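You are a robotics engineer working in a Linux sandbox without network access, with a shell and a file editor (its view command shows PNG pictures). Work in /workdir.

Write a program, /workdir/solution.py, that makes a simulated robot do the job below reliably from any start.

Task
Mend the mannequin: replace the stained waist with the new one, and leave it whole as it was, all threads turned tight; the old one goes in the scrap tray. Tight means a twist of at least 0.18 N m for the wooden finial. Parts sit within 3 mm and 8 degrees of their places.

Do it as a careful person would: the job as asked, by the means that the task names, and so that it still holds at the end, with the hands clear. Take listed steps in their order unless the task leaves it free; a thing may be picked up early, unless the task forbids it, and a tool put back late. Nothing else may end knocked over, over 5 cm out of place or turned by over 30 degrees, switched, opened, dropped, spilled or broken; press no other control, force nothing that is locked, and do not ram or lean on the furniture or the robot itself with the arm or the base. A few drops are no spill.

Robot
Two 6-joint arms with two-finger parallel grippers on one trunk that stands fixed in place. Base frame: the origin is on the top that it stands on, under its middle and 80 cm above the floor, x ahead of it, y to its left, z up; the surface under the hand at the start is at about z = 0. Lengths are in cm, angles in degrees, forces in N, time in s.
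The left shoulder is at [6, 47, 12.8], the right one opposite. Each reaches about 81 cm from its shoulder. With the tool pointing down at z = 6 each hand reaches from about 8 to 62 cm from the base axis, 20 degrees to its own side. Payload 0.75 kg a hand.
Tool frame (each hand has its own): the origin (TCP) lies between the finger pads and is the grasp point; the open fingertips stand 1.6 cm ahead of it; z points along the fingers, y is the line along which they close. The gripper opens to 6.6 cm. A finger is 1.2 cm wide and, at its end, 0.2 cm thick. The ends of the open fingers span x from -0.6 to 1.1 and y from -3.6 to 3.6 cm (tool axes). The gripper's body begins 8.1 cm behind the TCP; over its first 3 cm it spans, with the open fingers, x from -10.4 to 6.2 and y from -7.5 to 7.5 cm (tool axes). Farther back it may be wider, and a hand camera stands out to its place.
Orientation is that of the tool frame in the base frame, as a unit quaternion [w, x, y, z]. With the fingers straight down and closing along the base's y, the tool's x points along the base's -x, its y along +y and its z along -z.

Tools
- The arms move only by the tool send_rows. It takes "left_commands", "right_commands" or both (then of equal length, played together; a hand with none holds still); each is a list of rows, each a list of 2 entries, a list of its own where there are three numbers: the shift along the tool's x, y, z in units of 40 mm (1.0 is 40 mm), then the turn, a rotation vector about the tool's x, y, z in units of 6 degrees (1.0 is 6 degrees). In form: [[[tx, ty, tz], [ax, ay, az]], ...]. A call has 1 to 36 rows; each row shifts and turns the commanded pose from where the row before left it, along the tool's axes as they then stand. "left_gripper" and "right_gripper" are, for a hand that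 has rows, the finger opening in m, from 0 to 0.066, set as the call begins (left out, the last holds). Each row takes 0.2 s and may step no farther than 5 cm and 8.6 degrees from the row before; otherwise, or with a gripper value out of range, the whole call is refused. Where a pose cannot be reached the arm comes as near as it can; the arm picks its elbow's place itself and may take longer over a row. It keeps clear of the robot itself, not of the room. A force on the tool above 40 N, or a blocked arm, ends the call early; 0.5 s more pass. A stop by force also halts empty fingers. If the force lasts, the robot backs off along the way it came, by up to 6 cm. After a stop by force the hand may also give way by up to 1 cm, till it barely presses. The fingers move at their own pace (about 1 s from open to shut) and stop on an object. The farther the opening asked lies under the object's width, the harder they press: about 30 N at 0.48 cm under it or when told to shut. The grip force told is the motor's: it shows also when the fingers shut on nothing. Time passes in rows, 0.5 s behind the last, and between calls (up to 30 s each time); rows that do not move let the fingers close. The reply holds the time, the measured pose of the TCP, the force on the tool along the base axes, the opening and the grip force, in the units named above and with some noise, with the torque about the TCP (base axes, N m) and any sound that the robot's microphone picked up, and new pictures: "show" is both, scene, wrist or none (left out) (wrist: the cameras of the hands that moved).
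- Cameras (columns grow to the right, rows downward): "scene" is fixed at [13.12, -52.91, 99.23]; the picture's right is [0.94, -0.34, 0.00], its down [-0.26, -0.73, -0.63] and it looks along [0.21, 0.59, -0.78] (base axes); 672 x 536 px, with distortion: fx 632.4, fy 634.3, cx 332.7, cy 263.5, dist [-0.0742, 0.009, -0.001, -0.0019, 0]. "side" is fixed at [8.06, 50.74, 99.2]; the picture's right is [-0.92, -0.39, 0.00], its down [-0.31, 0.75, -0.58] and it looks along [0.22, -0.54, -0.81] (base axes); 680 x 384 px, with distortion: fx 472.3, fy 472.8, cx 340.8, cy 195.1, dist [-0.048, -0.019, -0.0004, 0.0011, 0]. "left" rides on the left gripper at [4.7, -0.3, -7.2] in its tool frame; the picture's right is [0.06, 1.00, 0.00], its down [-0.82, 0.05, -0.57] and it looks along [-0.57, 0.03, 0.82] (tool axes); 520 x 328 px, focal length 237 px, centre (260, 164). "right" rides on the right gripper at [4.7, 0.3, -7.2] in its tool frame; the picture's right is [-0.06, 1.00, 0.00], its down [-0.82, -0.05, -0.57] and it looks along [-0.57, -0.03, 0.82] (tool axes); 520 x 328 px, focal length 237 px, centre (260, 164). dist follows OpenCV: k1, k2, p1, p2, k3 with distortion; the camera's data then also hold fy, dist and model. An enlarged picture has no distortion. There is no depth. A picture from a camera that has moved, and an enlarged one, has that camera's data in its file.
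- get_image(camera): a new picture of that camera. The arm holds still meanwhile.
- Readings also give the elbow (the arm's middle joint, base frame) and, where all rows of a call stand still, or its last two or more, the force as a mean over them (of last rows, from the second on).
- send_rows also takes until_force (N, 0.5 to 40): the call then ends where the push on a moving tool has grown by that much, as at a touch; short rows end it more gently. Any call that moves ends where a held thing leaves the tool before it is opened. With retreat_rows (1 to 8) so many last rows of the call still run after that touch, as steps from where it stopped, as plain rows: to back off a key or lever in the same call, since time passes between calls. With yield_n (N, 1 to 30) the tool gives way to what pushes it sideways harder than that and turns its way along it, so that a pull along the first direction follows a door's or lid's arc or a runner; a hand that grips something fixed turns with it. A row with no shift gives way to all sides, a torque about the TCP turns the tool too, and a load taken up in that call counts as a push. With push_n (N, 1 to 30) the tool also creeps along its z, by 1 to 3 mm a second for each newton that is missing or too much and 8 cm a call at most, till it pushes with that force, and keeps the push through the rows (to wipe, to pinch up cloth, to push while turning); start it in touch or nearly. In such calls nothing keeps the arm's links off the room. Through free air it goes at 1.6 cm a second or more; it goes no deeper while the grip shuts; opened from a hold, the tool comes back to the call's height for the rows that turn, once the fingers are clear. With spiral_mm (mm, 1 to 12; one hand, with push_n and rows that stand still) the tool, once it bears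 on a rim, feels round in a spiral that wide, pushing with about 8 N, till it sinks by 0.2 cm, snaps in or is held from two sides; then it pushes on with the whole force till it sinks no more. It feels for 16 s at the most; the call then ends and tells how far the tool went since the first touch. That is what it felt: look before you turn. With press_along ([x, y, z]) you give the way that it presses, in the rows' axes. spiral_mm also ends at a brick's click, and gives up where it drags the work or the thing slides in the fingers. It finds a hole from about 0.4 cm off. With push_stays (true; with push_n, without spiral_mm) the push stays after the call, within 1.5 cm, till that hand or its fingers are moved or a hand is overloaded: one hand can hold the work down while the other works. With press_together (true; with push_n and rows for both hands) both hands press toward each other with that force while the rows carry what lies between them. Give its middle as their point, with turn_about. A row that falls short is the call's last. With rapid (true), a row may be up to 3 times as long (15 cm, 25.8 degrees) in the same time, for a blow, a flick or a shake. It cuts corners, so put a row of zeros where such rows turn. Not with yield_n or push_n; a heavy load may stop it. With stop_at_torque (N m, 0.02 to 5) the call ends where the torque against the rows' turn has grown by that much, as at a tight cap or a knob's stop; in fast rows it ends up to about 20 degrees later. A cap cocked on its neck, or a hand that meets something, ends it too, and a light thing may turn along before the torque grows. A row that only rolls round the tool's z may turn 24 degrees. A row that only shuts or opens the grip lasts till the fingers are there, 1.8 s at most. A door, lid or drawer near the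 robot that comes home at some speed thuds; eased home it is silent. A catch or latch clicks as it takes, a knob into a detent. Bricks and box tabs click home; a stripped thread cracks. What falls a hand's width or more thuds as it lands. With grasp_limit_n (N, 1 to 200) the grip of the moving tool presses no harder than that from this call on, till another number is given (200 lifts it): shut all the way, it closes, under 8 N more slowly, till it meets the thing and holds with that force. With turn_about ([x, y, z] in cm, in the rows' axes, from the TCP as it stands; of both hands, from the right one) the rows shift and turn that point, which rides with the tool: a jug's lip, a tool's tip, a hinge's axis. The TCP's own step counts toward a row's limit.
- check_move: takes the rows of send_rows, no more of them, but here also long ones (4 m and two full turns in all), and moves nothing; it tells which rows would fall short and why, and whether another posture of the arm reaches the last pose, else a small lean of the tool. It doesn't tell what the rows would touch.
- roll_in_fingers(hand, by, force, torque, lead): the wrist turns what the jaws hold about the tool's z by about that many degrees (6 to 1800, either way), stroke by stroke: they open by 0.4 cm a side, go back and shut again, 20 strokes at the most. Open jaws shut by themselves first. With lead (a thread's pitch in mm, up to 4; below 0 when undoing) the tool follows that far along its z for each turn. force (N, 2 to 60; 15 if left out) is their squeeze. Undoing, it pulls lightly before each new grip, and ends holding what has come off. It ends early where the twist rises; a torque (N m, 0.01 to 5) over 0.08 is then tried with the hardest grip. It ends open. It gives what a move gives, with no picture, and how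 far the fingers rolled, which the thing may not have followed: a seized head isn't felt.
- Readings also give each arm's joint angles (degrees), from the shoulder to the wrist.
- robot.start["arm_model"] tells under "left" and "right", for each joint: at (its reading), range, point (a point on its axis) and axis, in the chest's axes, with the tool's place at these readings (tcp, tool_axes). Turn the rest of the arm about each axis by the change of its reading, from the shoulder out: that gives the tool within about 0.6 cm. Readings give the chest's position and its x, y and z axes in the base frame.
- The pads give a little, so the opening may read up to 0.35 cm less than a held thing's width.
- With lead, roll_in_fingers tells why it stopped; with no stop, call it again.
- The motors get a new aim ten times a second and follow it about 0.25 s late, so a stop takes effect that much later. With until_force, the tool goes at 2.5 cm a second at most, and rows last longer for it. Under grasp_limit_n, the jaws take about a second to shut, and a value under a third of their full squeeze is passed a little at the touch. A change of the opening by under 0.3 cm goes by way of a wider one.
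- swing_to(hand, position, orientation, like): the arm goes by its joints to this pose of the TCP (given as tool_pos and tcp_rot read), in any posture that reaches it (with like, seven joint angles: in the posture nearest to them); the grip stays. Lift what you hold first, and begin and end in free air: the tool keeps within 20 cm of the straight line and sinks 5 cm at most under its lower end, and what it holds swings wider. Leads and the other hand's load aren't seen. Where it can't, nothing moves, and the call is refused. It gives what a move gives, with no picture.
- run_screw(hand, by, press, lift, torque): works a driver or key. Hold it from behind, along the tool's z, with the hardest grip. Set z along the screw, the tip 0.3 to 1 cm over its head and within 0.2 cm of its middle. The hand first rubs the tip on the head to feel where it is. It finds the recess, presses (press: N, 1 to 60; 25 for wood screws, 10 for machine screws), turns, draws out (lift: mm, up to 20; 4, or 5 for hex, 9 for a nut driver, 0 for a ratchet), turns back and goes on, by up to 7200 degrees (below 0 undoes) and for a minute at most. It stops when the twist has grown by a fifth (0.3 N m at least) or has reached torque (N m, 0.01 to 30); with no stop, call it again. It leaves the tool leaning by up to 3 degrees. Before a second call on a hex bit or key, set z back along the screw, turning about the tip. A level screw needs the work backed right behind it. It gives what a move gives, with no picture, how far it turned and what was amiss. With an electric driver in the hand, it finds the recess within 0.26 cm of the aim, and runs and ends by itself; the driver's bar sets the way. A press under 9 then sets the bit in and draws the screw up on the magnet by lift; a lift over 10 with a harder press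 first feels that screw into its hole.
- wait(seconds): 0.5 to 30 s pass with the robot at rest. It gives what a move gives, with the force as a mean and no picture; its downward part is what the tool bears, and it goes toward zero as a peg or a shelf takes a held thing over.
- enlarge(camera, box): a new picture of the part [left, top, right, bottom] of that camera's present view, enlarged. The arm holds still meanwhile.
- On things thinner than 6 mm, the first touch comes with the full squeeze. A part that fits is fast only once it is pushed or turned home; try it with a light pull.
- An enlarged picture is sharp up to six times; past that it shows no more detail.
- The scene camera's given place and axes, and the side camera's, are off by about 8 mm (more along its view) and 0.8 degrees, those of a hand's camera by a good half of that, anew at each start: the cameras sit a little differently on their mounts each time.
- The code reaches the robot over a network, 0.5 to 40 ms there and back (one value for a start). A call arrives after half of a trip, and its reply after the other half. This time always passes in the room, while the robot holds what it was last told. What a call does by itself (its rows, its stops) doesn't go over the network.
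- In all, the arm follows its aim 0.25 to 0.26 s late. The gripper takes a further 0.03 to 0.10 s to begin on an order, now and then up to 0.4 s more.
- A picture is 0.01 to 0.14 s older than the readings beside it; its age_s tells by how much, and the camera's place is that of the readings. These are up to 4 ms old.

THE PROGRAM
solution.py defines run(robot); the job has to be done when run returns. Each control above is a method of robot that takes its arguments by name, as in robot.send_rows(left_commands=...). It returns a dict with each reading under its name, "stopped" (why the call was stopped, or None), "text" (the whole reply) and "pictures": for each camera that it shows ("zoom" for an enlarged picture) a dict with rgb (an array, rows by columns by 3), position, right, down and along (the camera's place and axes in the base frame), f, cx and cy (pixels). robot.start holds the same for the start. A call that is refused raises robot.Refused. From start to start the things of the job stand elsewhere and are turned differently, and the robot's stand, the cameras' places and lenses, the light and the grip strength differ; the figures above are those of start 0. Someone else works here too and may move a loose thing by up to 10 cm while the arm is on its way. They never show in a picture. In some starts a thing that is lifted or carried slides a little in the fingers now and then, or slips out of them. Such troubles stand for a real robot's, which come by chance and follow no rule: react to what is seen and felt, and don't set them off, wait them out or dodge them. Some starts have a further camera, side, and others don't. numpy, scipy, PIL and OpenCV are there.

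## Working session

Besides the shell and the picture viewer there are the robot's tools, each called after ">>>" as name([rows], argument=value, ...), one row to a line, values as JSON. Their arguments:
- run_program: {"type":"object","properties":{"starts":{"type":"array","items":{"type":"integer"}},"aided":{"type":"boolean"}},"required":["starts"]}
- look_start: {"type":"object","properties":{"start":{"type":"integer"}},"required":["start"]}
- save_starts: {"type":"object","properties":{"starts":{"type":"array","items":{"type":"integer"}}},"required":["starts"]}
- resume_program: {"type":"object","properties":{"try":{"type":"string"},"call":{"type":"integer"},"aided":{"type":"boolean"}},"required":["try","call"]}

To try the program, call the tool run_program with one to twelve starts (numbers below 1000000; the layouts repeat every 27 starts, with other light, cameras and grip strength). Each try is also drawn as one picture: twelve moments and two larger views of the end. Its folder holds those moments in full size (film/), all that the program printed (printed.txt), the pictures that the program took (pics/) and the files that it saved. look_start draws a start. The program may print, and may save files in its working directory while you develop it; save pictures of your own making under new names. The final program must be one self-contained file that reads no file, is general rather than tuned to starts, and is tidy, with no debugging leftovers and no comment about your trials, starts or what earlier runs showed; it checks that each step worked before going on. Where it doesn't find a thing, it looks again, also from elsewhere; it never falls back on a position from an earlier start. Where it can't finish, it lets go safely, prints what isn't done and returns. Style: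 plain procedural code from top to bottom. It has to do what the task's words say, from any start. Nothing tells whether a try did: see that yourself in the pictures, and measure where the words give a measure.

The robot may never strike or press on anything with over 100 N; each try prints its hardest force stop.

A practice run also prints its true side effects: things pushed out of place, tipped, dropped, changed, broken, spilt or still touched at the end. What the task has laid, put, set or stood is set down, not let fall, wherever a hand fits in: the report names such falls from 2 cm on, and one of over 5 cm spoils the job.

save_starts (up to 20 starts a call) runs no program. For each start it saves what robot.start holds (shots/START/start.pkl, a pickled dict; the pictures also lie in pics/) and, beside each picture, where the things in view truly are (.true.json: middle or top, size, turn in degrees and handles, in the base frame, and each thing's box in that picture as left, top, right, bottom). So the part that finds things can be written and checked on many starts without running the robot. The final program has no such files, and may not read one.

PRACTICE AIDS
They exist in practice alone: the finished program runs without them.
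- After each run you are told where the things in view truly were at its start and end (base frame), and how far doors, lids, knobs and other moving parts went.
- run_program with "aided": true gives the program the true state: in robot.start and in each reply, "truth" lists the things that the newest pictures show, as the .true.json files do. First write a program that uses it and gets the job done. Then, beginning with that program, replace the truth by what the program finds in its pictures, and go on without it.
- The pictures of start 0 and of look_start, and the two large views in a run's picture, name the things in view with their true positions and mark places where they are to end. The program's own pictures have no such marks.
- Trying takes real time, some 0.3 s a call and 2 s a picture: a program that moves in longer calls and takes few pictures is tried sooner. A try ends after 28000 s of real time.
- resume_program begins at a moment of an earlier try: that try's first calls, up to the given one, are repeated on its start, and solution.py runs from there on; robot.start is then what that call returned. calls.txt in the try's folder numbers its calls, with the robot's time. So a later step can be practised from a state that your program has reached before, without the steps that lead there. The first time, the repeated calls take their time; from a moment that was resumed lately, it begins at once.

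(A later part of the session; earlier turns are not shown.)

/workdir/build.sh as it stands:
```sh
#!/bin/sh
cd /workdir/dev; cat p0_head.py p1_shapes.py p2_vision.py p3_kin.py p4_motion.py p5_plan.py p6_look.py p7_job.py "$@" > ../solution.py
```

```bash
cd /workdir; cat dev/p7_job.py
```

```text
# ---------------------------------------------------------------- taking and setting parts

GRIP_FORCE, LOOSE_GRIP = 20, 6
PECKS = [(0.12, 0), (0.26, 0), (0, 0), (0.12, 0.16), (0.12, -0.16), (0.4, 0), (-0.14, 0),
         (0.26, 0.12), (0.26, -0.12), (0, 0.12), (0, -0.12), (0.12, 0.32), (0.12, -0.32)]


def approach(robot, hand, name, grip):
    """Brings the open fingers round a part, looking at it on the way."""
    make_room_for(robot, hand)
    travel(robot, hand, backed(frame_of(name) @ grip, HOVER))
    look_at(robot, hand, name)
    if not usable([(hand, 1, grip)], frame_of(name), obstacles(name)):
        raise Setback("the " + name + " has to be taken from another side")
    for distance in (HOVER - 1, 3.5):
        glide(robot, hand, backed(frame_of(name) @ grip, distance))
    look_at(robot, hand, name, 0.3)
    settle(robot, hand, frame_of(name) @ grip, 1)


def grasp(robot, hand, name, force):
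    """Shuts the fingers on a part; gives its pose in the tool's frame, midway between them."""
    place = inverse(tool_of(hand)) @ frame_of(name)
    line = PAD + np.outer(np.arange(-4, 4, 0.02), [0, 1, 0])
    inside = line[contains(SHAPES[name], carry(inverse(place), line), 0), 1]
    set_grip(robot, hand, 0, force)
    if not len(inside) or abs(ARMS[hand]["opening"] - np.ptp(inside)) > 0.7:
        forget(name)
        raise Setback("the fingers did not close on the " + name)
    return shifted(place, [0, -inside.mean(), 0])


def holding(hand, frame):
    """The tool's pose that puts the held part at this pose."""
    return frame @ inverse(ARMS[hand]["held"][1])


def part_pose(hand):
    return tool_of(hand) @ ARMS[hand]["held"][1]


def lift(robot, hand):
    """Draws the held part straight up, off the post or the table."""
    frame = part_pose(hand)
    if over_post(frame) and tilt_of(frame) < 8:
        frame = upright(*THINGS["stand"][:2, 3], frame[2, 3], yaw_of(frame))
    if raised(frame)[2, 3] > frame[2, 3] + 1:
        for higher in [shifted(frame, UP)] + between(shifted(frame, UP), raised(frame), 4):
            glide(robot, hand, holding(hand, higher), 0.8)


def take_up(robot, hand, name):
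    """Grips the part that is between the fingers and lifts it."""
    ARMS[hand]["held"] = name, grasp(robot, hand, name, GRIP_FORCE)
    forget(name)
    lift(robot, hand)
    look_in_hand(robot, hand)


def bears(lag, push, limit):
    """Whether the hand has met something: the less its push has grown, the farther it has to trail its aim."""
    if push > limit:
        return lag > 0.15
    return lag > (0.09 * max(limit, 5) if push > 2.8 else 1)


def lower(robot, hand, goal, heights, limit=5):
    """Lowers the held part through these heights above the goal till it bears on something with that force.

    Sideways it gives way to the post. Gives the height that it came to and whether it bears."""
    arm, pushes = ARMS[hand], []
    for height in heights:
        sag = arm["sag"]
        glide(robot, hand, holding(hand, shifted(goal, height * UP)), 0.8)
        push, lag = arm["force"][2], part_pose(hand)[2, 3] - goal[2, 3] - height
        if pushes and bears(lag, push - np.median(pushes), limit):
            arm["sag"] = sag
            send(robot, hand, [shifted(arm["aim"], lag * UP)])
            return height + lag, True
        pushes.append(push)
        if over_post(goal) and goal[2, 3] + height < SEAT["finial"]:
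            goal = shifted(goal, (part_pose(hand) - goal)[:3, 3] * [0.6, 0.6, 0])
    return part_pose(hand)[2, 3] - goal[2, 3], False


def draw_back(robot, hand):
    tool = tool_of(hand)
    for opening, distance in ((min(FULLY_OPEN, ARMS[hand]["opening"] + 1.6), 2.5), (FULLY_OPEN, HOVER)):
        set_grip(robot, hand, opening)
        glide(robot, hand, within_reach(hand, backed(tool, distance)))


def release(robot, hand):
    """Lets go of the held part where it stands and draws the hand back."""
    name, frame = ARMS[hand]["held"][0], part_pose(hand)
    if over_post(frame):
        STACK[name] = frame[2, 3] - THINGS["stand"][2, 3]
    elif not has_fallen(frame):
        THINGS[name] = levelled(frame, middle_of(name))
    ARMS[hand]["held"] = None
    draw_back(robot, hand)


def put_down(robot, hand, goal):
    """Sets the held part on the table or in the tray."""
    name = ARMS[hand]["held"][0]
    travel(robot, hand, holding(hand, raised(goal)))
    measured = look_in_hand(robot, hand)
    height, _ = lower(robot, hand, goal, np.r_[6, np.arange(4.6, 1, -0.7), np.arange(0.7, -1.8, -0.4)])
    if measured and height > 1.2:
        raise Setback("something is in the way of the " + name)
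    release(robot, hand)
    if name in THINGS:
        look_at(robot, hand, name)


def sight_post(robot, hand, goal):
    """Looks at the post past the held part, from the one side and from the other."""
    above = holding(hand, raised(goal))
    along, across = unit(above[:3, 2] * [1, 1, 0]), above[:3, 1]
    for side in (1, -1):
        ways = [(7, 8.5 * side), (3, 7 * side), (0, 6.5 * side), (5, -8 * side)]
        tools = [shifted(above, aside * across - back * along - UP) for back, aside in ways]
        travel(robot, hand, best_pose([hand], tools)[1])
        look_at_stand(robot, hand)


def thread_on(robot, hand, goal):
    """Tries the held part on the stud, here and there, till it goes over it; gives its height above the goal."""
    name, entry = ARMS[hand]["held"][0], POST_TOP - goal[2, 3]
    sight_post(robot, hand, goal)
    travel(robot, hand, holding(hand, raised(goal)))
    along, across = unit(tool_of(hand)[:3, 2] * [1, 1, 0]), tool_of(hand)[:3, 1]
    for ahead, aside in PECKS:
        if not look_in_hand(robot, hand):
            raise Setback("the " + name + " sits askew in the fingers")
        if name == "finial":
            glide(robot, hand, holding(hand, shifted(goal, (entry + 2) * UP)))
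            look_at_stand(robot, hand)
        heights = entry + np.array([1.3, 0.7, 0.3, 0, -0.25, -0.5])
        height, _ = lower(robot, hand, shifted(goal, ahead * along + aside * across), heights, 4)
        if height < entry - 0.28:
            return height
        glide(robot, hand, holding(hand, raised(goal)))
    raise Setback("the " + name + " does not go onto the post")


def put_on_post(robot, hand, goal):
    """Guides the held part down the post to its seat; where it jams, it is eased back and held more loosely."""
    name = ARMS[hand]["held"][0]
    height = thread_on(robot, hand, goal)
    for _ in range(4):
        steps = height - np.r_[0.5:3:0.5, 3.5:16:1]
        height, jammed = lower(robot, hand, goal, steps[steps > 0.7], 11)
        if not jammed or height < 1.5:
            break
        height = min(height + 1.2, POST_TOP - 0.4 - goal[2, 3])
        glide(robot, hand, holding(hand, shifted(goal, height * UP)), 0.4, learn=False)
        set_grip(robot, hand, 0, LOOSE_GRIP)
        look_in_hand(robot, hand)
    else:
        raise Setback("the " + name + " jams on the post")
    lower(robot, hand, goal, np.arange(height - 0.3, -0.3 if name == "finial" else -0.6, -0.3))
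    release(robot, hand)
    if abs(measure_height(robot, hand, name) + SEAT[name] - goal[2, 3]) < 0.3:
        STACK[name] = goal[2, 3]


def move(robot, name, goals, bare):
    """Takes a part to one of the goals or to a place on the table from where it can go on, or clears its way."""
    part, (hand, _, grip), goal = plan_move(name, goals, bare)
    approach(robot, hand, part, grip)
    take_up(robot, hand, part)
    (put_on_post if over_post(goal) else put_down)(robot, hand, goal)


def put_aside(robot, hand):
    """Sets the held part down on a free place of the table, upright if the grip allows it."""
    lift(robot, hand)
    frame = part_pose(hand)
    rest(robot, hand)
    (name, place), bare = ARMS[hand]["held"], bare_table(robot)
    for tilt in (0, 30, -30, 90, -90, 180):
        rating, _, goal = plan_parking(name, [(hand, 1, inverse(place))], [], frame[:3, 3], bare, tipped(name, tilt))
        if rating:
            return put_down(robot, hand, goal)
    raise Setback("there is no place for the " + name)


# ---------------------------------------------------------------- the finial's thread

THREAD_LENGTH = 0.6
TURNING_OPEN = 4.6
LIGHT_GRIP, HARD_GRIP = 10, 200
SEATED_TORQUE, TIGHT_TORQUE = 0.12, 0.25


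def finial_grip(bearing):
    return tool_pose(frame_of("finial")[:3, 3] + GRIP_HEIGHT["finial"] * UP, bearing, 20)


def reach_for_finial(robot):
    """Brings the hand that can swing round the finial best to it; gives the hand, its bearing and half its swing."""
    choices, blocks = [], obstacles("finial")
    for hand in SIDE:
        middle = heading(THINGS["stand"][:3, 3] - shoulder_of(hand))
        for half in range(20, 66, 5):
            tools = [finial_grip(middle + share * half) for share in (-1, -0.5, 0, 0.5, 1)]
            rating = ease(hand, tools + [backed(tools[2], HOVER)], blocks)
            choices.append((min(rating, 8) * half + rating, hand, middle, half))
    rating, hand, middle, half = max(choices)
    if rating == 0:
        raise Setback("the finial cannot be reached")
    approach(robot, hand, "finial", inverse(frame_of("finial")) @ finial_grip(middle))
    return hand, middle, half


def sweep(robot, hand, start, end, step=7, rise=0, **options):
    """Swings the hand round the finial's axis."""
    bearings = np.linspace(start, end, int(np.ceil(abs(end - start) / step)) + 1)[1:]
    path = [posture_for(hand, shifted(finial_grip(bearing), rise * UP)) for bearing in bearings]
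    return follow(robot, hand, path, **options)


def take_hold(robot, hand, bearing, force):
    """Swings the open fingers round the finial to this bearing and shuts them."""
    now = bearing + wrap(heading(tool_of(hand)[:3, 2]) - bearing)
    if abs(now - bearing) > 5:
        expect_free(sweep(robot, hand, now, bearing))
    if gap(tool_of(hand), finial_grip(bearing))[0] > 0.2:
        glide(robot, hand, finial_grip(bearing), learn=False)
    if gap(tool_of(hand), finial_grip(bearing))[0] > 0.4:
        settle(robot, hand, finial_grip(bearing), within=0.3)
    grasp(robot, hand, "finial", force)


def stroke(robot, hand, start, end, force, **options):
    """Turns the finial once and lets go, bearing down on it when it goes on; tells whether the torque ended it."""
    take_hold(robot, hand, start, force)
    rise = tool_of(hand)[2, 3] - finial_grip(start)[2, 3] - (0.25 if end < start else 0)
    stopped = sweep(robot, hand, start, end, 3 if force == HARD_GRIP else 7, rise, learn=False, **options)
    set_grip(robot, hand, TURNING_OPEN)
    if stopped and "torque" not in stopped:
        expect_free(stopped)
    return bool(stopped)


def comes_off(robot, hand, bearing):
    """Tries with a light pull whether the finial has left its thread; if so, it stays in the fingers."""
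    take_hold(robot, hand, bearing, 4)
    start, height = tool_of(hand), STACK["finial"]
    glide(robot, hand, shifted(start, 0.5 * UP), 0.3)
    STACK["finial"] += 0.3
    if measure_height(robot, hand, "finial") > height - SEAT["finial"] + 0.2:
        return True
    glide(robot, hand, start, 0.3)
    set_grip(robot, hand, TURNING_OPEN)
    STACK["finial"] = height
    return False


def unscrew(robot):
    """Turns the finial out of its thread and sets it aside."""
    hand, middle, half = reach_for_finial(robot)
    before, rise = 0, measure_height(robot, hand, "finial")
    for batch in range(14):
        if rise < THREAD_LENGTH / 2 and (batch == 0 or rise < before + 0.04):
            stroke(robot, hand, middle - 20, middle + 20, HARD_GRIP)
        for _ in range(4 if rise < THREAD_LENGTH - 0.1 else 2):
            stroke(robot, hand, middle - half, middle + half, LIGHT_GRIP)
        before, rise = rise, measure_height(robot, hand, "finial")
        if rise > THREAD_LENGTH - 0.08 and comes_off(robot, hand, middle):
            take_up(robot, hand, "finial")
            put_aside(robot, hand)
            return
    raise Setback("the finial does not come off")


def screw_on(robot):
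    """Turns the finial down its thread, then tightens it till three strokes in a row end on the torque."""
    hand, middle, half = reach_for_finial(robot)
    rises = [measure_height(robot, hand, "finial")]
    for _ in range(30):
        stopped = any(stroke(robot, hand, middle + half, middle - half, LIGHT_GRIP, stop_at_torque=SEATED_TORQUE)
                      for _ in range(2))
        rises.append(measure_height(robot, hand, "finial"))
        stalled = len(rises) > 3 and rises[-1] > rises[-4] - 0.06
        if rises[-1] < 0.15 and (stopped or stalled):
            break
    else:
        raise Setback("the finial does not go down its thread")
    stops = []
    while stops[-3:] != [True] * 3:
        if len(stops) == 20:
            raise Setback("the finial does not get tight")
        stops.append(stroke(robot, hand, middle + 20, middle - 20, HARD_GRIP, stop_at_torque=TIGHT_TORQUE))
        measure_height(robot, hand, "finial")
    draw_back(robot, hand)


# ---------------------------------------------------------------- the job

def survey(robot, _):
    for hand in SIDE:
        set_grip(robot, hand, FULLY_OPEN)
        calibrate(robot, hand)
    find_stand(robot)
    take_stock(robot)


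def take_off(robot, name):
    if name == "finial" and name in STACK:
        unscrew(robot)
    elif name in STACK:
        move(robot, name, [], take_stock(robot))


def scrap(robot, name):
    for _ in range(6):
        forget("tray")
        bare = take_stock(robot)
        if np.all(np.abs(carry(inverse(THINGS["tray"]) @ frame_of(name), middle_of(name))) < [5.5, 4, 3.8]):
            return
        move(robot, name, [THINGS["tray"] @ upright(0, 0, 0.4, yaw) for yaw in range(0, 360, 30)], bare)
    raise Setback("the " + name + " does not get into the tray")


def put_on(robot, name):
    height, yaws = (SEAT[name] + THREAD_LENGTH, range(0, 360, 15)) if name == "finial" else (SEAT[name], [0])
    for _ in range(7):
        bare = take_stock(robot)
        if STACK.get(name, np.inf) > height + 0.3:
            move(robot, name, [THINGS["stand"] @ upright(0, 0, height, yaw) for yaw in yaws], bare)
        elif name == "finial":
            return screw_on(robot)
        elif sits_backward(robot, name):
            move(robot, name, [], bare)
            THINGS[name] = THINGS[name] @ FLIP
            find_front(robot, name)
        else:
            return None
    raise Setback("the " + name + " does not get onto its seat")


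def free_hands(robot):
    """Sets down what the hands hold and takes them aside."""
    note(robot.wait(seconds=3))
    for hand, arm in ARMS.items():
        if arm["held"] and arm["opening"] > 1:
            frame = part_pose(hand)
            seated = over_post(frame) and frame[2, 3] < min(SEAT[arm["held"][0]] + 1.5, POST_TOP - 0.2)
            (release if seated else put_aside)(robot, hand)
        arm["held"] = None
        if room(hand, arm["joints"], obstacles()) < 2:
            draw_back(robot, hand)
        set_grip(robot, hand, FULLY_OPEN)
        tool = tool_of(hand)
        if tool[2, 3] < 12:
            follow(robot, hand, [posture_for(hand, higher) for higher in between(tool, shifted(tool, 8 * UP), 2)])
    make_room_for(robot, None)


def let_go(robot):
    """Frees the hands at the end; a part for which there is no better place is set down where it is."""
    for attempt in range(4):
        try:
            for hand, arm in ARMS.items():
                if arm["held"] and attempt > 1:
                    frame = part_pose(hand)
                    lower(robot, hand, frame, -np.arange(0.5, frame[2, 3] + 2, 0.5))
                    release(robot, hand)
            return free_hands(robot)
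        except Exception:  # nothing may keep the hands from trying again
            continue


def persist(robot, step, name):
    """Does a step; after a setback it frees the hands, looks for everything anew and tries again.

    Gives the last setback if the step cannot be done."""
    for attempt in range(6):
        try:
            if attempt:
                free_hands(robot)
            if attempt and step is not survey:
                find_stand(robot)
                take_stock(robot)
            step(robot, name)
            return None
        except Exception as setback:  # a refused call or a failed reckoning counts as a setback too
            trouble = str(setback)
    return trouble


def run(robot):
    STACK.update({name: height for name, height in SEAT.items() if name != "new waist"})
    CAMERAS.update({camera: np.eye(4) for camera in ("scene", "side") if camera in robot.start["pictures"]})
    set_up_arms(robot)
    steps = [(survey, "table", "look over")]
    steps += [(take_off, name, "take off") for name in ("finial", "neck", "shoulder", "bust")]
    steps += [(scrap, "stained waist", "scrap")]
    steps += [(put_on, name, "put on") for name in ("new waist", "bust", "shoulder", "neck", "finial")]
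    steps += [(scrap, "stained waist", "check on")]
    for index, (step, name, _) in enumerate(steps):
        trouble = persist(robot, step, name)
        if trouble:
            let_go(robot)
            undone = ", ".join(f"{verb} the {what}" for _, what, verb in steps[index:])
            print(f"Stopped, as {trouble}. Not done: {undone}.")
            return
    print("The mannequin is mended.")
```

```bash
cd /workdir; cat dev/p6_look.py dev/p4_motion.py
```

```text
# ---------------------------------------------------------------- looking

CAMERAS = {}  # for each fixed camera, the correction to its given pose
POOR, FAIR, GOOD = 0.3, 0.42, 0.55  # shares of a thing's lines that a picture shows
LOOSE = ["tray", "stained waist", "new waist", "bust", "shoulder", "neck", "finial"]
TILTS = {"stand": [0], "tray": [0], "finial": [0, 88, 113], "shoulder": [0, 108, -108, 180]}  # the ways to rest


def middle_of(name):
    return (14 if name == "stand" else SHAPES[name]["size"][2] / 2) * UP


def in_hand(hand):
    """The fingers and what they hold, as solids that may hide other things."""
    arm, tool = ARMS[hand], tool_of(hand)
    held = [(SHAPES[arm["held"][0]], tool @ arm["held"][1])] if arm["held"] else []
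    return [({"opening": arm["opening"]}, tool)] + held


def take_view(robot, camera):
    view = view_of(note(robot.get_image(camera=camera))["pictures"][camera])
    if camera in ARMS:
        view["frame"], view["white"] = tool_of(camera) @ ARMS[camera]["mount"], ARMS[camera]["white"]
    else:
        view["frame"] = CAMERAS[camera] @ view["frame"]
        view["white"] = table_white(view)
    return view


def enlarged(robot, camera, view, point, radius):
    """A closer picture of what lies round a point of the camera's view."""
    middle, half = project(view, point), max(45, radius * pixels_per_cm(view, point))
    box = np.clip([middle - half, middle + half], 0, view["size"])
    picture = robot.enlarge(camera=camera, box=[int(value) for value in box.ravel()])["pictures"]["zoom"]
    return {**view_of(picture), "white": view["white"], "frame": view["frame"]}


def calibrate(robot, hand):
    """Finds how the hand's camera sits on its mount, from where it shows the fingers against the table."""
    arm, side = ARMS[hand], SIDE[hand]
    for place, bearing in (([24, 38 * side, 33], -25), ([30, 40 * side, 35], -40), ([22, 38 * side, 18], -15)):
        travel(robot, hand, tool_pose(place, bearing * side, 0))
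        view = {**take_view(robot, hand), "frame": arm["mount"]}
        frame, score, _ = locate([view], [(fingers(arm["opening"]), np.eye(4))], [np.eye(4)],
                                 [0.6, 0.6, 0.6, 0.3, 0.3, 0.3], (0, 0, 0), tries=60, rivals=5)
        if score > 0.78:
            arm["mount"] = inverse(frame) @ arm["mount"]
            return
    raise Setback("the " + hand + " camera does not show its fingers")


def likely_places(view, name):
    """The places on the table where the view shows a patch of a thing's colour and size, the best first."""
    known = np.zeros(view["size"][::-1], np.uint8)
    for shape, frame in solids(name):
        if "rings" in shape:
            pixels = project(view, carry(frame, skin(shape) * [1.1, 1.1, 1])).round().astype(np.int32)
            cv2.fillConvexPoly(known, cv2.convexHull(pixels), 1)
    circle = np.array([turn([0, 0, angle])[:, 0] for angle in range(0, 360, 15)])
    far_side = np.outer(circle @ (TABLE.mean(0) - view["frame"][:3, 3]) > 0, UP)
    worth = []
    for shape, place in body_of(name):
        if "colour" in shape:
            length, depth, height = shape["size"]
            height = height / 2 if name == "finial" else height
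            colours = colour_map(view, shape["colour"]) * (1 - known)
            worth.append(0)
            for radius, weight in ((0.4 * depth, 0.3), (0.85 * depth, 0.7), (length + 0.6, -0.7)):
                pixels = project(view, TABLE[:, None] + carry(place, radius * circle + height * far_side))
                worth[-1] += weight * (sample(colours, pixels) * in_picture(view, pixels)).mean(1)
    worth, places = cv2.GaussianBlur(np.mean(worth, 0).reshape(TABLE_GRID), (0, 0), 0.8).ravel(), []
    while worth.max() > 0.15 and len(places) < 4:
        places.append(TABLE[np.argmax(worth)])
        worth[np.linalg.norm(TABLE - places[-1], axis=1) < length + 3] = 0
    return places


def faced_by_tape(view, name, frame):
    """The pose with its front where the black tape is; None unless the view shows the tape or the plain back."""
    frame = frame @ FLIP if carry(inverse(frame), view["frame"][:3, 3])[1] > 0 else frame
    points, directions, kinds, _ = body_lines(view, body_of(name), frame, solids(name), 0.15)
    tape = kinds == TAPE
    if tape.sum() < 8:
        return None
    pixels, tangents = line_pixels(view, frame, points[tape], directions[tape])
    scale = pixels_per_cm(view, carry(frame, middle_of(name)))
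    offsets, normals, strength = line_evidence(view, pixels, tangents, kinds[tape], scale, int(0.3 * scale) + 2)
    if np.median(strength.max(1)) > 0.7:
        return frame
    cloth = sample(colour_map(view, "cloth"), pixels[:, None] + offsets[:, None] * normals[:, None])
    return frame @ FLIP if np.median(cloth, 0).min() > 0.5 else None


def find_front(robot, name):
    """Looks at a broad side of a thing with a hand's camera, to tell its front from its back."""
    frame, middle = THINGS[name], carry(THINGS[name], middle_of(name))
    tools = [tool_pose(middle, yaw_of(frame) + side + aside, lean) @ pose([5, 0, -14])
             for aside in (0, 35, -35) for lean in (35, 15) for side in (90, -90)]
    for _ in range(3):
        try:
            hand, tool = best_pose(SIDE, tools)
            tools = [other for other in tools if other is not tool]
            make_room_for(robot, hand)
            travel(robot, hand, tool)
        except Setback:
            continue
        view = take_view(robot, hand)
        seen, score, _ = locate([view], body_of(name), [frame], [1.2, 1.2, 1, 3, 3, 5], middle_of(name),
                                solids(name) + in_hand(hand))
        faced = faced_by_tape(view, name, seen) if score > POOR else None
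        if faced is not None:
            THINGS[name] = frame if faced[:3, 0] @ frame[:3, 0] > 0 else frame @ FLIP
            return
    forget(name)
    raise Setback("the front of the " + name + " cannot be told from its back")


def spot(robot, camera, name):
    """Searches a camera's view for a thing, standing or lying; gives a score, its pose and the view."""
    view, best = take_view(robot, camera), (0, None, None)
    radius, play = {"stand": (18, 1.2), "tray": (14, 2)}.get(name, (8.5, 1))
    for place in likely_places(view, name):
        close = enlarged(robot, camera, view, place + middle_of(name), radius)
        for tilt in TILTS.get(name, [0, 94, -94, 180]):
            yaws = [0] if name == "finial" and not tilt else range(0, 180 if name == "tray" else 360, 15)
            priors = [upright(*place, yaw) @ (tipped(name, tilt) if tilt else np.eye(4)) for yaw in yaws]
            loll = 1 if tilt % 180 == 0 else 6
            frame, score, _ = locate([close], body_of(name), priors, [play, play, 0.6, loll, loll, 6], middle_of(name),
                                     solids(name), tries=4, rivals=4)
            best = max(best, (score - (0.06 if tilt else 0), frame, close), key=lambda entry: entry[0])
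        if best[0] > GOOD:
            break
    return best


def find_placard(robot):
    """Looks for the placard that leans at the far side of the table, so that the hands can work next to it."""
    priors = [pose([FRONT_LIMIT + x, y, 0], turn([0, 30, 0])) for x in (0, 3) for y in range(-16, 17, 4)]
    for camera in CAMERAS:
        frame, score, _ = locate([take_view(robot, camera)], body_of("placard"), priors, [2, 2, 0.6, 0.5, 0.7, 1],
                                 (0, 0, 0), solids(), tries=6, rivals=6)
        if score > GOOD:
            THINGS["placard"] = frame
            return


def find(robot, name):
    """Searches the table for a thing: with the fixed cameras, then from above with the hands' cameras."""
    overviews = [(hand, [tool_pose([x, y * side, 35], bearing * side, lean) for lean in (0, 8, 16, 24)])
                 for x, y, bearing in ((17, 27, -25), (33, 32, -85)) for hand, side in SIDE.items()]
    best = (0, None, None)
    for camera, tools in [(camera, []) for camera in CAMERAS] + overviews:
        if best[0] > (FAIR if tools else GOOD):
            break
        make_room_for(robot, camera)
        try:
            if tools:
                travel(robot, camera, best_pose([camera], tools)[1])
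        except Setback:
            continue
        best = max(best, spot(robot, camera, name), key=lambda entry: entry[0])
    score, frame, close = best
    if score < 0.36:
        raise Setback("the " + name + " is nowhere to be seen")
    if not has_fallen(frame):
        faced = frame if name in ("tray", "finial", "stained waist") else faced_by_tape(close, name, frame)
        frame = levelled(frame if faced is None else faced, middle_of(name))
    lowest = carry(frame, skin(SHAPES[name]))[:, 2].min() if name in SEAT else frame[2, 3]
    sight = carry(frame, middle_of(name)) - close["frame"][:3, 3]
    THINGS[name] = shifted(frame, sight * (np.clip(lowest, 0, 1 if name in SEAT else 0) - lowest) / sight[2])
    if frame[0, 3] > FRONT_LIMIT - 7 and "placard" not in THINGS:
        find_placard(robot)
    if not has_fallen(frame) and faced is None:
        find_front(robot, name)


def register_cameras(robot):
    """Corrects the fixed cameras' poses so that they all show the stand in the same place."""
    for camera in CAMERAS:
        stand = THINGS["stand"]
        close = enlarged(robot, camera, take_view(robot, camera), carry(stand, middle_of("stand")), 18)
        seen, score, _ = locate([close], body_of("stand"), [stand], [1.5, 1.5, 1.5, 0.6, 0.6, 1], middle_of("stand"))
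        if score > POOR:
            CAMERAS[camera] = stand @ inverse(seen) @ CAMERAS[camera]


def bare_table(robot):
    """For each place on the table, how far round it the fixed cameras show nothing but the bare top."""
    make_room_for(robot, None)
    bare = np.zeros(len(TABLE), bool)
    for camera in CAMERAS:
        view = take_view(robot, camera)
        pixels, eye = project(view, TABLE[None]), view["frame"][:3, 3]
        shown = in_picture(view, pixels[0])
        for hand, arm in ARMS.items():
            points, radii = arm_balls(hand, arm["joints"])
            shown &= np.all(np.linalg.norm(np.cross(unit(TABLE - eye)[:, None], points - eye), axis=-1) > radii + 1, 1)
        bare |= shown & (sample(cv2.medianBlur(colour_map(view, "bare"), 5), pixels)[0] > 0.4)
    grid = np.pad(bare.reshape(TABLE_GRID), 1).astype(np.uint8)
    return cv2.distanceTransform(grid, cv2.DIST_L2, 5)[1:-1, 1:-1].ravel()


def look_at_stand(robot, hand, without=None):
    """Corrects the arm's error from where its camera shows the mannequin, but for one part; gives the view."""
    arm, stand, view, tool = ARMS[hand], THINGS["stand"], take_view(robot, hand), tool_of(hand)
    slopes = np.stack([offset(tool_of(hand, 0.01 * axis), tool) / 0.01 for axis in np.eye(9)], 1)
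    doubt = arm["doubt"] + np.diag(ERROR_DRIFT ** 2)
    expected = slopes @ doubt @ slopes.T
    spread = np.sqrt(np.diag(expected)) + np.repeat([0.2, 0.6], 3)
    body = body_of("stand", without)
    others = solids("stand") + in_hand(hand) + ([(SHAPES[without], frame_of(without))] if without else [])
    seen, score, noise = locate([view], body, [stand], spread, carry(inverse(stand), tool[:3, 3]), others)
    if POOR < score < 0.5 and spread[:3].max() < 1:
        elsewhere, better, _ = locate([view], body, [stand], [2.5, 2.5, 0.3, 1, 1, 8], middle_of("stand"), others,
                                      tries=80)
        if better > score + 0.04 and gap(elsewhere, seen)[0] > 1:
            raise Setback("the mannequin has been moved")
    if score <= POOR:
        raise Setback("the mannequin is not where it was")
    gain = doubt @ slopes.T @ np.linalg.inv(expected + noise + np.diag(np.repeat([0.03, 0.2], 3) ** 2))
    arm["error"] = arm["error"] + gain @ offset(stand @ inverse(seen) @ tool, tool)
    arm["doubt"] = doubt - gain @ slopes @ doubt
    view["frame"] = stand @ inverse(seen) @ view["frame"]
    return view


def measure_height(robot, hand, name):
    """Measures how high a part sits on the post; gives its height above its seat."""
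    view = look_at_stand(robot, hand, name)
    seen, score, _ = locate([view], body_of(name), [frame_of(name)], [0.06, 0.06, 0.4, 0.7, 0.7, 2], middle_of(name),
                            solids(name) + in_hand(hand))
    if score < FAIR:
        forget(name)
        raise Setback("the " + name + " is not where it was on the post")
    STACK[name] = seen[2, 3] - THINGS["stand"][2, 3]
    return STACK[name] - SEAT[name]


def look_at(robot, hand, name, spread=0.8):
    """Brings the hand's knowledge of a thing's pose up to date."""
    if name in STACK:
        look_at_stand(robot, hand)
        return
    view = take_view(robot, hand)
    seen, score, _ = locate([view], body_of(name), [THINGS[name]], np.array([1, 1, 0.8, 2, 2, 6]) * spread,
                            middle_of(name), solids(name) + in_hand(hand))
    if score < FAIR or abs(tilt_of(seen) - tilt_of(THINGS[name])) > 8:
        forget(name)
        raise Setback("the " + name + " is not where it was")
    THINGS[name] = seen if has_fallen(seen) else levelled(seen, middle_of(name))


def look_in_hand(robot, hand):
    """Measures how the held part sits between the fingers, where it may have slid or swung; tells whether it shows."""
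    arm = ARMS[hand]
    name, place = arm["held"]
    if arm["opening"] < 1:
        raise Setback("the " + name + " is not in the hand")
    view, pivot = {**take_view(robot, hand), "frame": arm["mount"]}, carry(inverse(place), PAD)
    others = [({"opening": arm["opening"]}, np.eye(4))]
    best = locate([view], body_of(name), [place], [0.3, 0.1, 0.3, 1.5, 4, 1.5], pivot, others)
    if best[1] < GOOD:
        swung = [stepped(place, np.array([0, 0, 0, 0, angle, 0]), PAD) for angle in range(-45, 46, 15)]
        wide = locate([view], body_of(name), swung, [0.8, 0.15, 0.8, 2, 6, 2], pivot, others, tries=12, rivals=5)
        best = max(best, wide, key=lambda fit: fit[1])
    if best[1] >= FAIR:
        arm["held"] = name, best[0]
    return best[1] >= FAIR


def acquaint(robot, hand):
    """Lets the arm learn its error by looking at the mannequin from two sides, first from afar."""
    arm, place = ARMS[hand], THINGS["stand"][:3, 3]
    arm["doubt"], looks = np.diag(ERROR_SPREAD ** 2), 0
    make_room_for(robot, hand)
    for side, asides in ((1, (35, 50, 20)), (-1, (35, 50, 20)), (1, (0, 15, -15)), (-1, (65, 50, 80))):
        bearings = heading(place - shoulder_of(hand)) + side * np.array(asides)
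        distance, height, leans = (10, 22, (32, 45, 20)) if looks else (15, 27, (20, 10, 32))
        tools = [tool_pose(place + turn([0, 0, bearing]) @ [-distance, 0, height], bearing, lean)
                 for lean in leans for bearing in bearings]
        try:
            travel(robot, hand, best_pose([hand], tools)[1])
            look_at_stand(robot, hand)
            looks += 1
        except Setback:
            continue
        if looks == 2:
            return
    raise Setback("the " + hand + " camera does not show the mannequin")


def find_stand(robot):
    """Finds the stand, and brings the cameras and the arms into agreement about its place."""
    before = THINGS.get("stand")
    find(robot, "stand")
    if before is None:
        register_cameras(robot)
    elif np.all(gap(THINGS["stand"], before) < [1, 4]):
        THINGS["stand"] = before
    for hand in SIDE:
        acquaint(robot, hand)


def find_on_post(robot, name):
    """Looks whether a part is on the post, above the others."""
    top = max(height + SHAPES[part]["size"][2] for part, height in STACK.items())
    if name not in SEAT or abs(top - SEAT[name]) > 1:
        return False
    priors = [shifted(THINGS["stand"], height * UP) for height in np.arange(SEAT[name], POST_TOP, 0.8)]
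    for camera in CAMERAS:
        close = enlarged(robot, camera, take_view(robot, camera), carry(THINGS["stand"], 20 * UP), 13)
        seen, score, _ = locate([close], body_of(name), priors, [0.2, 0.2, 0.3, 1, 1, 2], middle_of(name), solids(),
                                tries=4)
        if score > FAIR and np.linalg.norm(seen[:2, 3] - THINGS["stand"][:2, 3]) < 0.8:
            STACK[name] = seen[2, 3] - THINGS["stand"][2, 3]
            return True
    return False


def sits_backward(robot, name):
    """Whether the fixed cameras agree that a section on the post has its front to the back."""
    verdicts = []
    for camera in CAMERAS:
        close = enlarged(robot, camera, take_view(robot, camera), carry(frame_of(name), middle_of(name)), 8.5)
        seen, score, _ = locate([close], body_of("stand"), [THINGS["stand"]], [0.4, 0.4, 0.4, 0.6, 0.6, 1],
                                middle_of("stand"))
        faced = faced_by_tape(close, name, seen @ pose(STACK[name] * UP)) if score > POOR else None
        verdicts += [] if faced is None else [faced[:3, 0] @ seen[:3, 0] < 0]
    return bool(verdicts) and all(verdicts)


def take_stock(robot):
    """Searches for all that is missing from its place; gives the map of the bare table."""
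    bare = bare_table(robot)
    for name in LOOSE:
        if name in THINGS and bare[np.argmin(np.linalg.norm(TABLE - THINGS[name][:3, 3], axis=1))] > 1.1:
            forget(name)
    for name in LOOSE:
        if name not in THINGS and name not in STACK and not find_on_post(robot, name):
            find(robot, name)
    return bare

# ---------------------------------------------------------------- moving the arms

ARMS = {}
USUAL_SAG = np.array([0, -0.5, 0, 0, 0, 0])
JOINT_FRICTION = np.array([0.15, 0.6, 0.3, 0.15, 0.25, 0.15])
JOINT_PLAY = np.array([0.15, 0.12, 0.2, 0.5, 0.4, 0.5])
ERROR_SPREAD = np.array([1.5, 1.5, 1.5, 3, 2, 3, 1.5, 1.5, 0.3])
ERROR_DRIFT = np.array([0.05, 0.05, 0.05, 0.15, 0.15, 0.15, 0.05, 0.05, 0.05])
FULLY_OPEN = 6.6


def note(reply):
    for hand, arm in ARMS.items():
        if hand + "_tool_pos" in reply:
            w, x, y, z = reply[hand + "_tcp_rot"]
            arm["read"] = pose(reply[hand + "_tool_pos"], Rotation.from_quat([x, y, z, w]).as_matrix())
            arm["joints"] = joints_for(hand, arm["read"])
            arm["opening"] = reply[hand + "_grip_width"]
            arm["force"] = np.array(reply[hand + "_contact_force"])
            arm["torque"] = np.array(reply[hand + "_ft_torque"])
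    return reply


def set_up_arms(robot):
    """An arm's error is what its six joints (degrees) and its foot (cm) differ by from the readings."""
    for hand, side in SIDE.items():
        axes = [[0.06 * side, -0.8118, -0.5808], [0.9982, 0.049 * side, 0.0344 * side], [0, -0.5818, 0.8133]]
        ARMS[hand] = {"mount": pose([4.94, -0.3 * side, -7.3], Rotation.from_matrix(axes).as_matrix()),
                      "white": table_white(view_of(robot.start["pictures"][hand])),
                      "sag": USUAL_SAG, "error": np.zeros(9), "doubt": np.diag(ERROR_SPREAD ** 2),
                      "held": None, "barred": []}
    note(robot.start)
    for arm in ARMS.values():
        arm["aim"] = arm["read"]


def tool_of(hand, change=0):
    """Where the tool truly is, as far as the arm's error is known."""
    error = ARMS[hand]["error"] + change
    return shifted(arm_chain(hand, ARMS[hand]["joints"] + error[:6])[2], error[6:])


def posture_for(hand, tool):
    """The joint readings at which the tool truly has this pose, or None."""
    error = ARMS[hand]["error"]
    joints = joints_for(hand, shifted(tool, -error[6:]))
    return None if joints is None else joints - error[:6]


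def within_reach(hand, tool):
    """The pose, drawn in toward the shoulder as far as the arm is too short for it."""
    reach = backed(tool, HAND)[:3, 3] - ARMS[hand]["error"][6:] - shoulder_of(hand)
    return shifted(tool, -unit(reach) * max(0, np.linalg.norm(reach) - STRETCH))


def send(robot, hand, aims, **options):
    """Sends the hand's command through these poses; gives the reason if it was stopped."""
    arm, rows, last = ARMS[hand], [], ARMS[hand]["aim"]
    for aim in aims:
        for following in between(last, aim, 4.9, 8.5):
            step = inverse(last) @ following
            shift, angles = step[:3, 3].round(2), turn_of(step[:3, :3]).round(2)  # as finely as the robot takes them
            rows.append([(shift / 4).tolist(), (angles / 6).tolist()])
            last = last @ pose(shift, turn(angles))
    for first in range(0, len(rows), 36):
        reply = note(robot.send_rows(**{hand + "_commands": rows[first:first + 36]}, **options))
        stopped = "out of reach" if "out of reach" in reply["text"] else reply["stopped"]
        if stopped:
            arm["aim"] = arm["read"]
            if "left the tool" in stopped:
                arm["held"] = None
                raise Setback("a part slipped out of the fingers")
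            return stopped
    arm["aim"] = last
    return None


def check_aim(hand):
    """In free air the command lies close to the reading; if it seems not to, the robot has changed it by itself."""
    arm = ARMS[hand]
    aimed = joints_for(hand, arm["aim"])
    if aimed is None or np.abs(aimed - arm["joints"] - USUAL_SAG).max() > 2.5:
        arm["aim"], arm["sag"] = arm_chain(hand, arm["joints"] + USUAL_SAG)[2], USUAL_SAG


def follow(robot, hand, path, learn=True, **options):
    """Plays a path of joint angles, each joint's command leading by as much as friction holds it back."""
    arm = ARMS[hand]
    if any(joints is None for joints in path):
        return "out of reach"
    angles = np.array([arm["joints"]] + path)
    steps = np.diff(angles, axis=0)
    travelled = np.abs(angles[1:] - angles[np.maximum(np.arange(len(steps)) - 2, 0)])
    leads = arm["sag"] + JOINT_FRICTION * np.sign(steps) * np.clip(travelled / JOINT_PLAY, 0, 1)
    commands = list(angles[1:] + leads)
    commands[-1:] = [commands[-1] - share * steps[-1] for share in (0.4, 0.15, 0.04, 0)]
    stopped = send(robot, hand, [arm_chain(hand, command)[2] for command in commands], **options)
    if stopped == "out of reach":
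        arm["barred"].append(path[-1])
    if learn and not stopped:
        arm["sag"] = np.clip(arm["sag"] + 0.7 * (path[-1] - arm["joints"]), -5, 5)
    return stopped


def expect_free(stopped):
    if stopped:
        raise Setback("the arm was stopped: " + stopped)


def glide(robot, hand, goal, step=1.5, learn=True):
    """Moves the tool in a straight line."""
    expect_free(follow(robot, hand, [posture_for(hand, tool) for tool in between(tool_of(hand), goal, step)], learn))


def settle(robot, hand, goal, step=1.5, within=0.15):
    """Moves the tool in a straight line and corrects it till it is there."""
    for _ in range(3):
        glide(robot, hand, goal, step)
        if np.all(gap(tool_of(hand), goal) < [within, 7 * within]):
            break


def set_grip(robot, hand, opening, force=200):
    send(robot, hand, [ARMS[hand]["aim"]], **{hand + "_gripper": opening / 100}, grasp_limit_n=force)
```

```bash
cd /workdir; cat dev/far.py; grep -n -E '^\[(38[5-9]|39[0-9]) ' runs/035_start208/log.txt | cut -c1-260
```

```text
_run0=_run
def far(robot,_):
    for k,(x,y,yaw) in enumerate(SPOTS[:]):
        SPOTS.pop(0)
        make_room_for(robot,None); find_placard(robot); P=THINGS['placard']; say('PLACARD',P[:3,3],turn_of(P[:3,:3]))
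        goals=[upright(P[0,3]+x,P[1,3]+y,0,yaw+d) for d in(0,180)]
        for _ in range(3):
            move(robot,'new waist',goals,take_stock(robot))
            if gap(THINGS['new waist'],goals[0])[0]<2: break
        make_room_for(robot,None); forget('new waist'); forget('placard')
        bare=take_stock(robot); say('FAR',x,y,yaw,'placard' in THINGS,THINGS['new waist'][:3,3],tell('new waist'))
        for _ in range(2):
            move(robot,'new waist',[],bare); bare=take_stock(robot)
            if THINGS['new waist'][0,3]<51.5: break
        say('BACK',tell('new waist'))
SPOTS=[(-4.4,-8,90),(-5,8,150),(-1,-28,60),(-5.2,-15,0),(-4.5,18,70)]
def _run(robot):
    if abs(TRUTH['new waist']['centre'][1]+23.3)<.2: return _run0(robot)
    STACK.update({name: height for name, height in SEAT.items() if name != "new waist"})
    CAMERAS.update({camera: np.eye(4) for camera in ("scene", "side") if camera in robot.start["pictures"]})
    set_up_arms(robot); persist(robot,survey,'table'); print(persist(robot,far,'x')); let_go(robot)
360:[385 t569]    #103 look_in_hand left new waist 0.84 [ 0.05  0.   -0.07] [ 0.  -0.5 -0. ] 0.2s new waist [44.9, -3.0, 9.4] y90.0 t0
361:[387 t572]    #104 look_in_hand left new waist 0.83 [ 0.  0. -0.] [-0.1 -0.  -0.1] 0.2s new waist [53.9, 14.2, 10.5] y70.0 t1
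362:[388 t574]       glide lower z9.3 [-0.14  0.02 -0.36] 0.2 F [ 9.3 -4.1  1.8] g 4.73
363:[389 t575]       glide lower z7.9 [-0.1   0.02  0.35] 0.3 F [-11.3   4.8  -0.8] g 4.73
364:[390 t577]       glide lower z7.2 [ 0.14 -0.11  0.5 ] 0.6 F [0.2 0.5 3.5] g 4.73
365:[391 t577] lower left -> (np.float64(4.4), True)
366:[391 t577] SETBACK something is in the way of the new waist ['far', 'move', 'put_down']
367:[393 t582]       glide lift z8.7 [-0.09  0.04 -0.33] 0.6 F [ 1.  -0.3 -5.7] g 4.73
368:[394 t584]       glide lift z10.8 [ 0.04  0.01 -0.08] 0.3 F [ 2.  -0.4 -5. ] g 4.73
369:[399 t595]    #105 look_in_hand left new waist 0.84 [ 0.11 -0.    0.1 ] [ 1.3 -3.3  1.8] 0.2s new waist [45.0, -0.9, 9.4] y87.0 t2
```

```bash
cd /workdir; ./build.sh; cp solution.py v/final_036.py; python3 -c "import ast;ast.parse(open('solution.py').read())"; wc -l solution.py; grep -n -E 'print\(|open\(|truth|TRUTH|say\(' solution.py; diff <(cat v/final_034.py) solution.py | head -120
```

```text
1835 solution.py
1833:            print(f"Stopped, as {trouble}. Not done: {undone}.")
1835:    print("The mannequin is mended.")
193a194
>     "placard": {"edges": bar((0.02, 21.3, 0), (0.02, 21.3, 30.3)), "blocks": [(0.5, 0, 15.2, 0.5, 21.8, 15.6)]},
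753c754
< TABLE_GRID = (85, 50)
---
> TABLE_GRID = (85, 54)
757c758
< FRONT_LIMIT = 57
---
> FRONT_LIMIT, WINDOW_LIMIT = 57, 68  # how far out the hands go before the placard is found, and after
824a826
>     limit = WINDOW_LIMIT if "placard" in THINGS else FRONT_LIMIT
826c828
<                (FRONT_LIMIT + 0.3 * points[:, 2] - points[:, 0] - radii).min())
---
>                (limit + 0.3 * points[:, 2] - points[:, 0] - radii).min())
1066a1069,1081
> def plan_move(name, goals, bare):
>     """The part to take, the grip and the end pose: for this part if it can be had, else for a neighbour in its way."""
>     spans = {other: gap(frame_of(other), frame_of(name))[0] for other in SEAT
>              if other in THINGS and other not in (name, "stained waist")}
>     neighbours = [(other, []) for other in sorted(spans, key=spans.get) if spans[other] < 13]
>     for part, ends in [(name, goals)] + neighbours:
>         try:
>             return part, *(plan_righting(part, bare) if has_fallen(frame_of(part)) else plan_leg(part, ends, bare))
>         except Setback:
>             continue
>     raise Setback("there is no way to move the " + name)
> 
> 
1201a1217,1227
> def find_placard(robot):
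>     """Looks for the placard that leans at the far side of the table, so that the hands can work next to it."""
>     priors = [pose([FRONT_LIMIT + x, y, 0], turn([0, 30, 0])) for x in (0, 3) for y in range(-16, 17, 4)]
>     for camera in CAMERAS:
>         frame, score, _ = locate([take_view(robot, camera)], body_of("placard"), priors, [2, 2, 0.6, 0.5, 0.7, 1],
>                                  (0, 0, 0), solids(), tries=6, rivals=6)
>         if score > GOOD:
>             THINGS["placard"] = frame
>             return
> 
> 
1225a1252,1253
>     if frame[0, 3] > FRONT_LIMIT - 7 and "placard" not in THINGS:
>         find_placard(robot)
1566,1569c1594,1597
<     """Takes a part to one of the goals, or to a place on the table from where it can go on."""
<     (hand, _, grip), goal = plan_righting(name, bare) if has_fallen(frame_of(name)) else plan_leg(name, goals, bare)
<     approach(robot, hand, name, grip)
<     take_up(robot, hand, name)
---
>     """Takes a part to one of the goals or to a place on the table from where it can go on, or clears its way."""
>     part, (hand, _, grip), goal = plan_move(name, goals, bare)
>     approach(robot, hand, part, grip)
>     take_up(robot, hand, part)
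```

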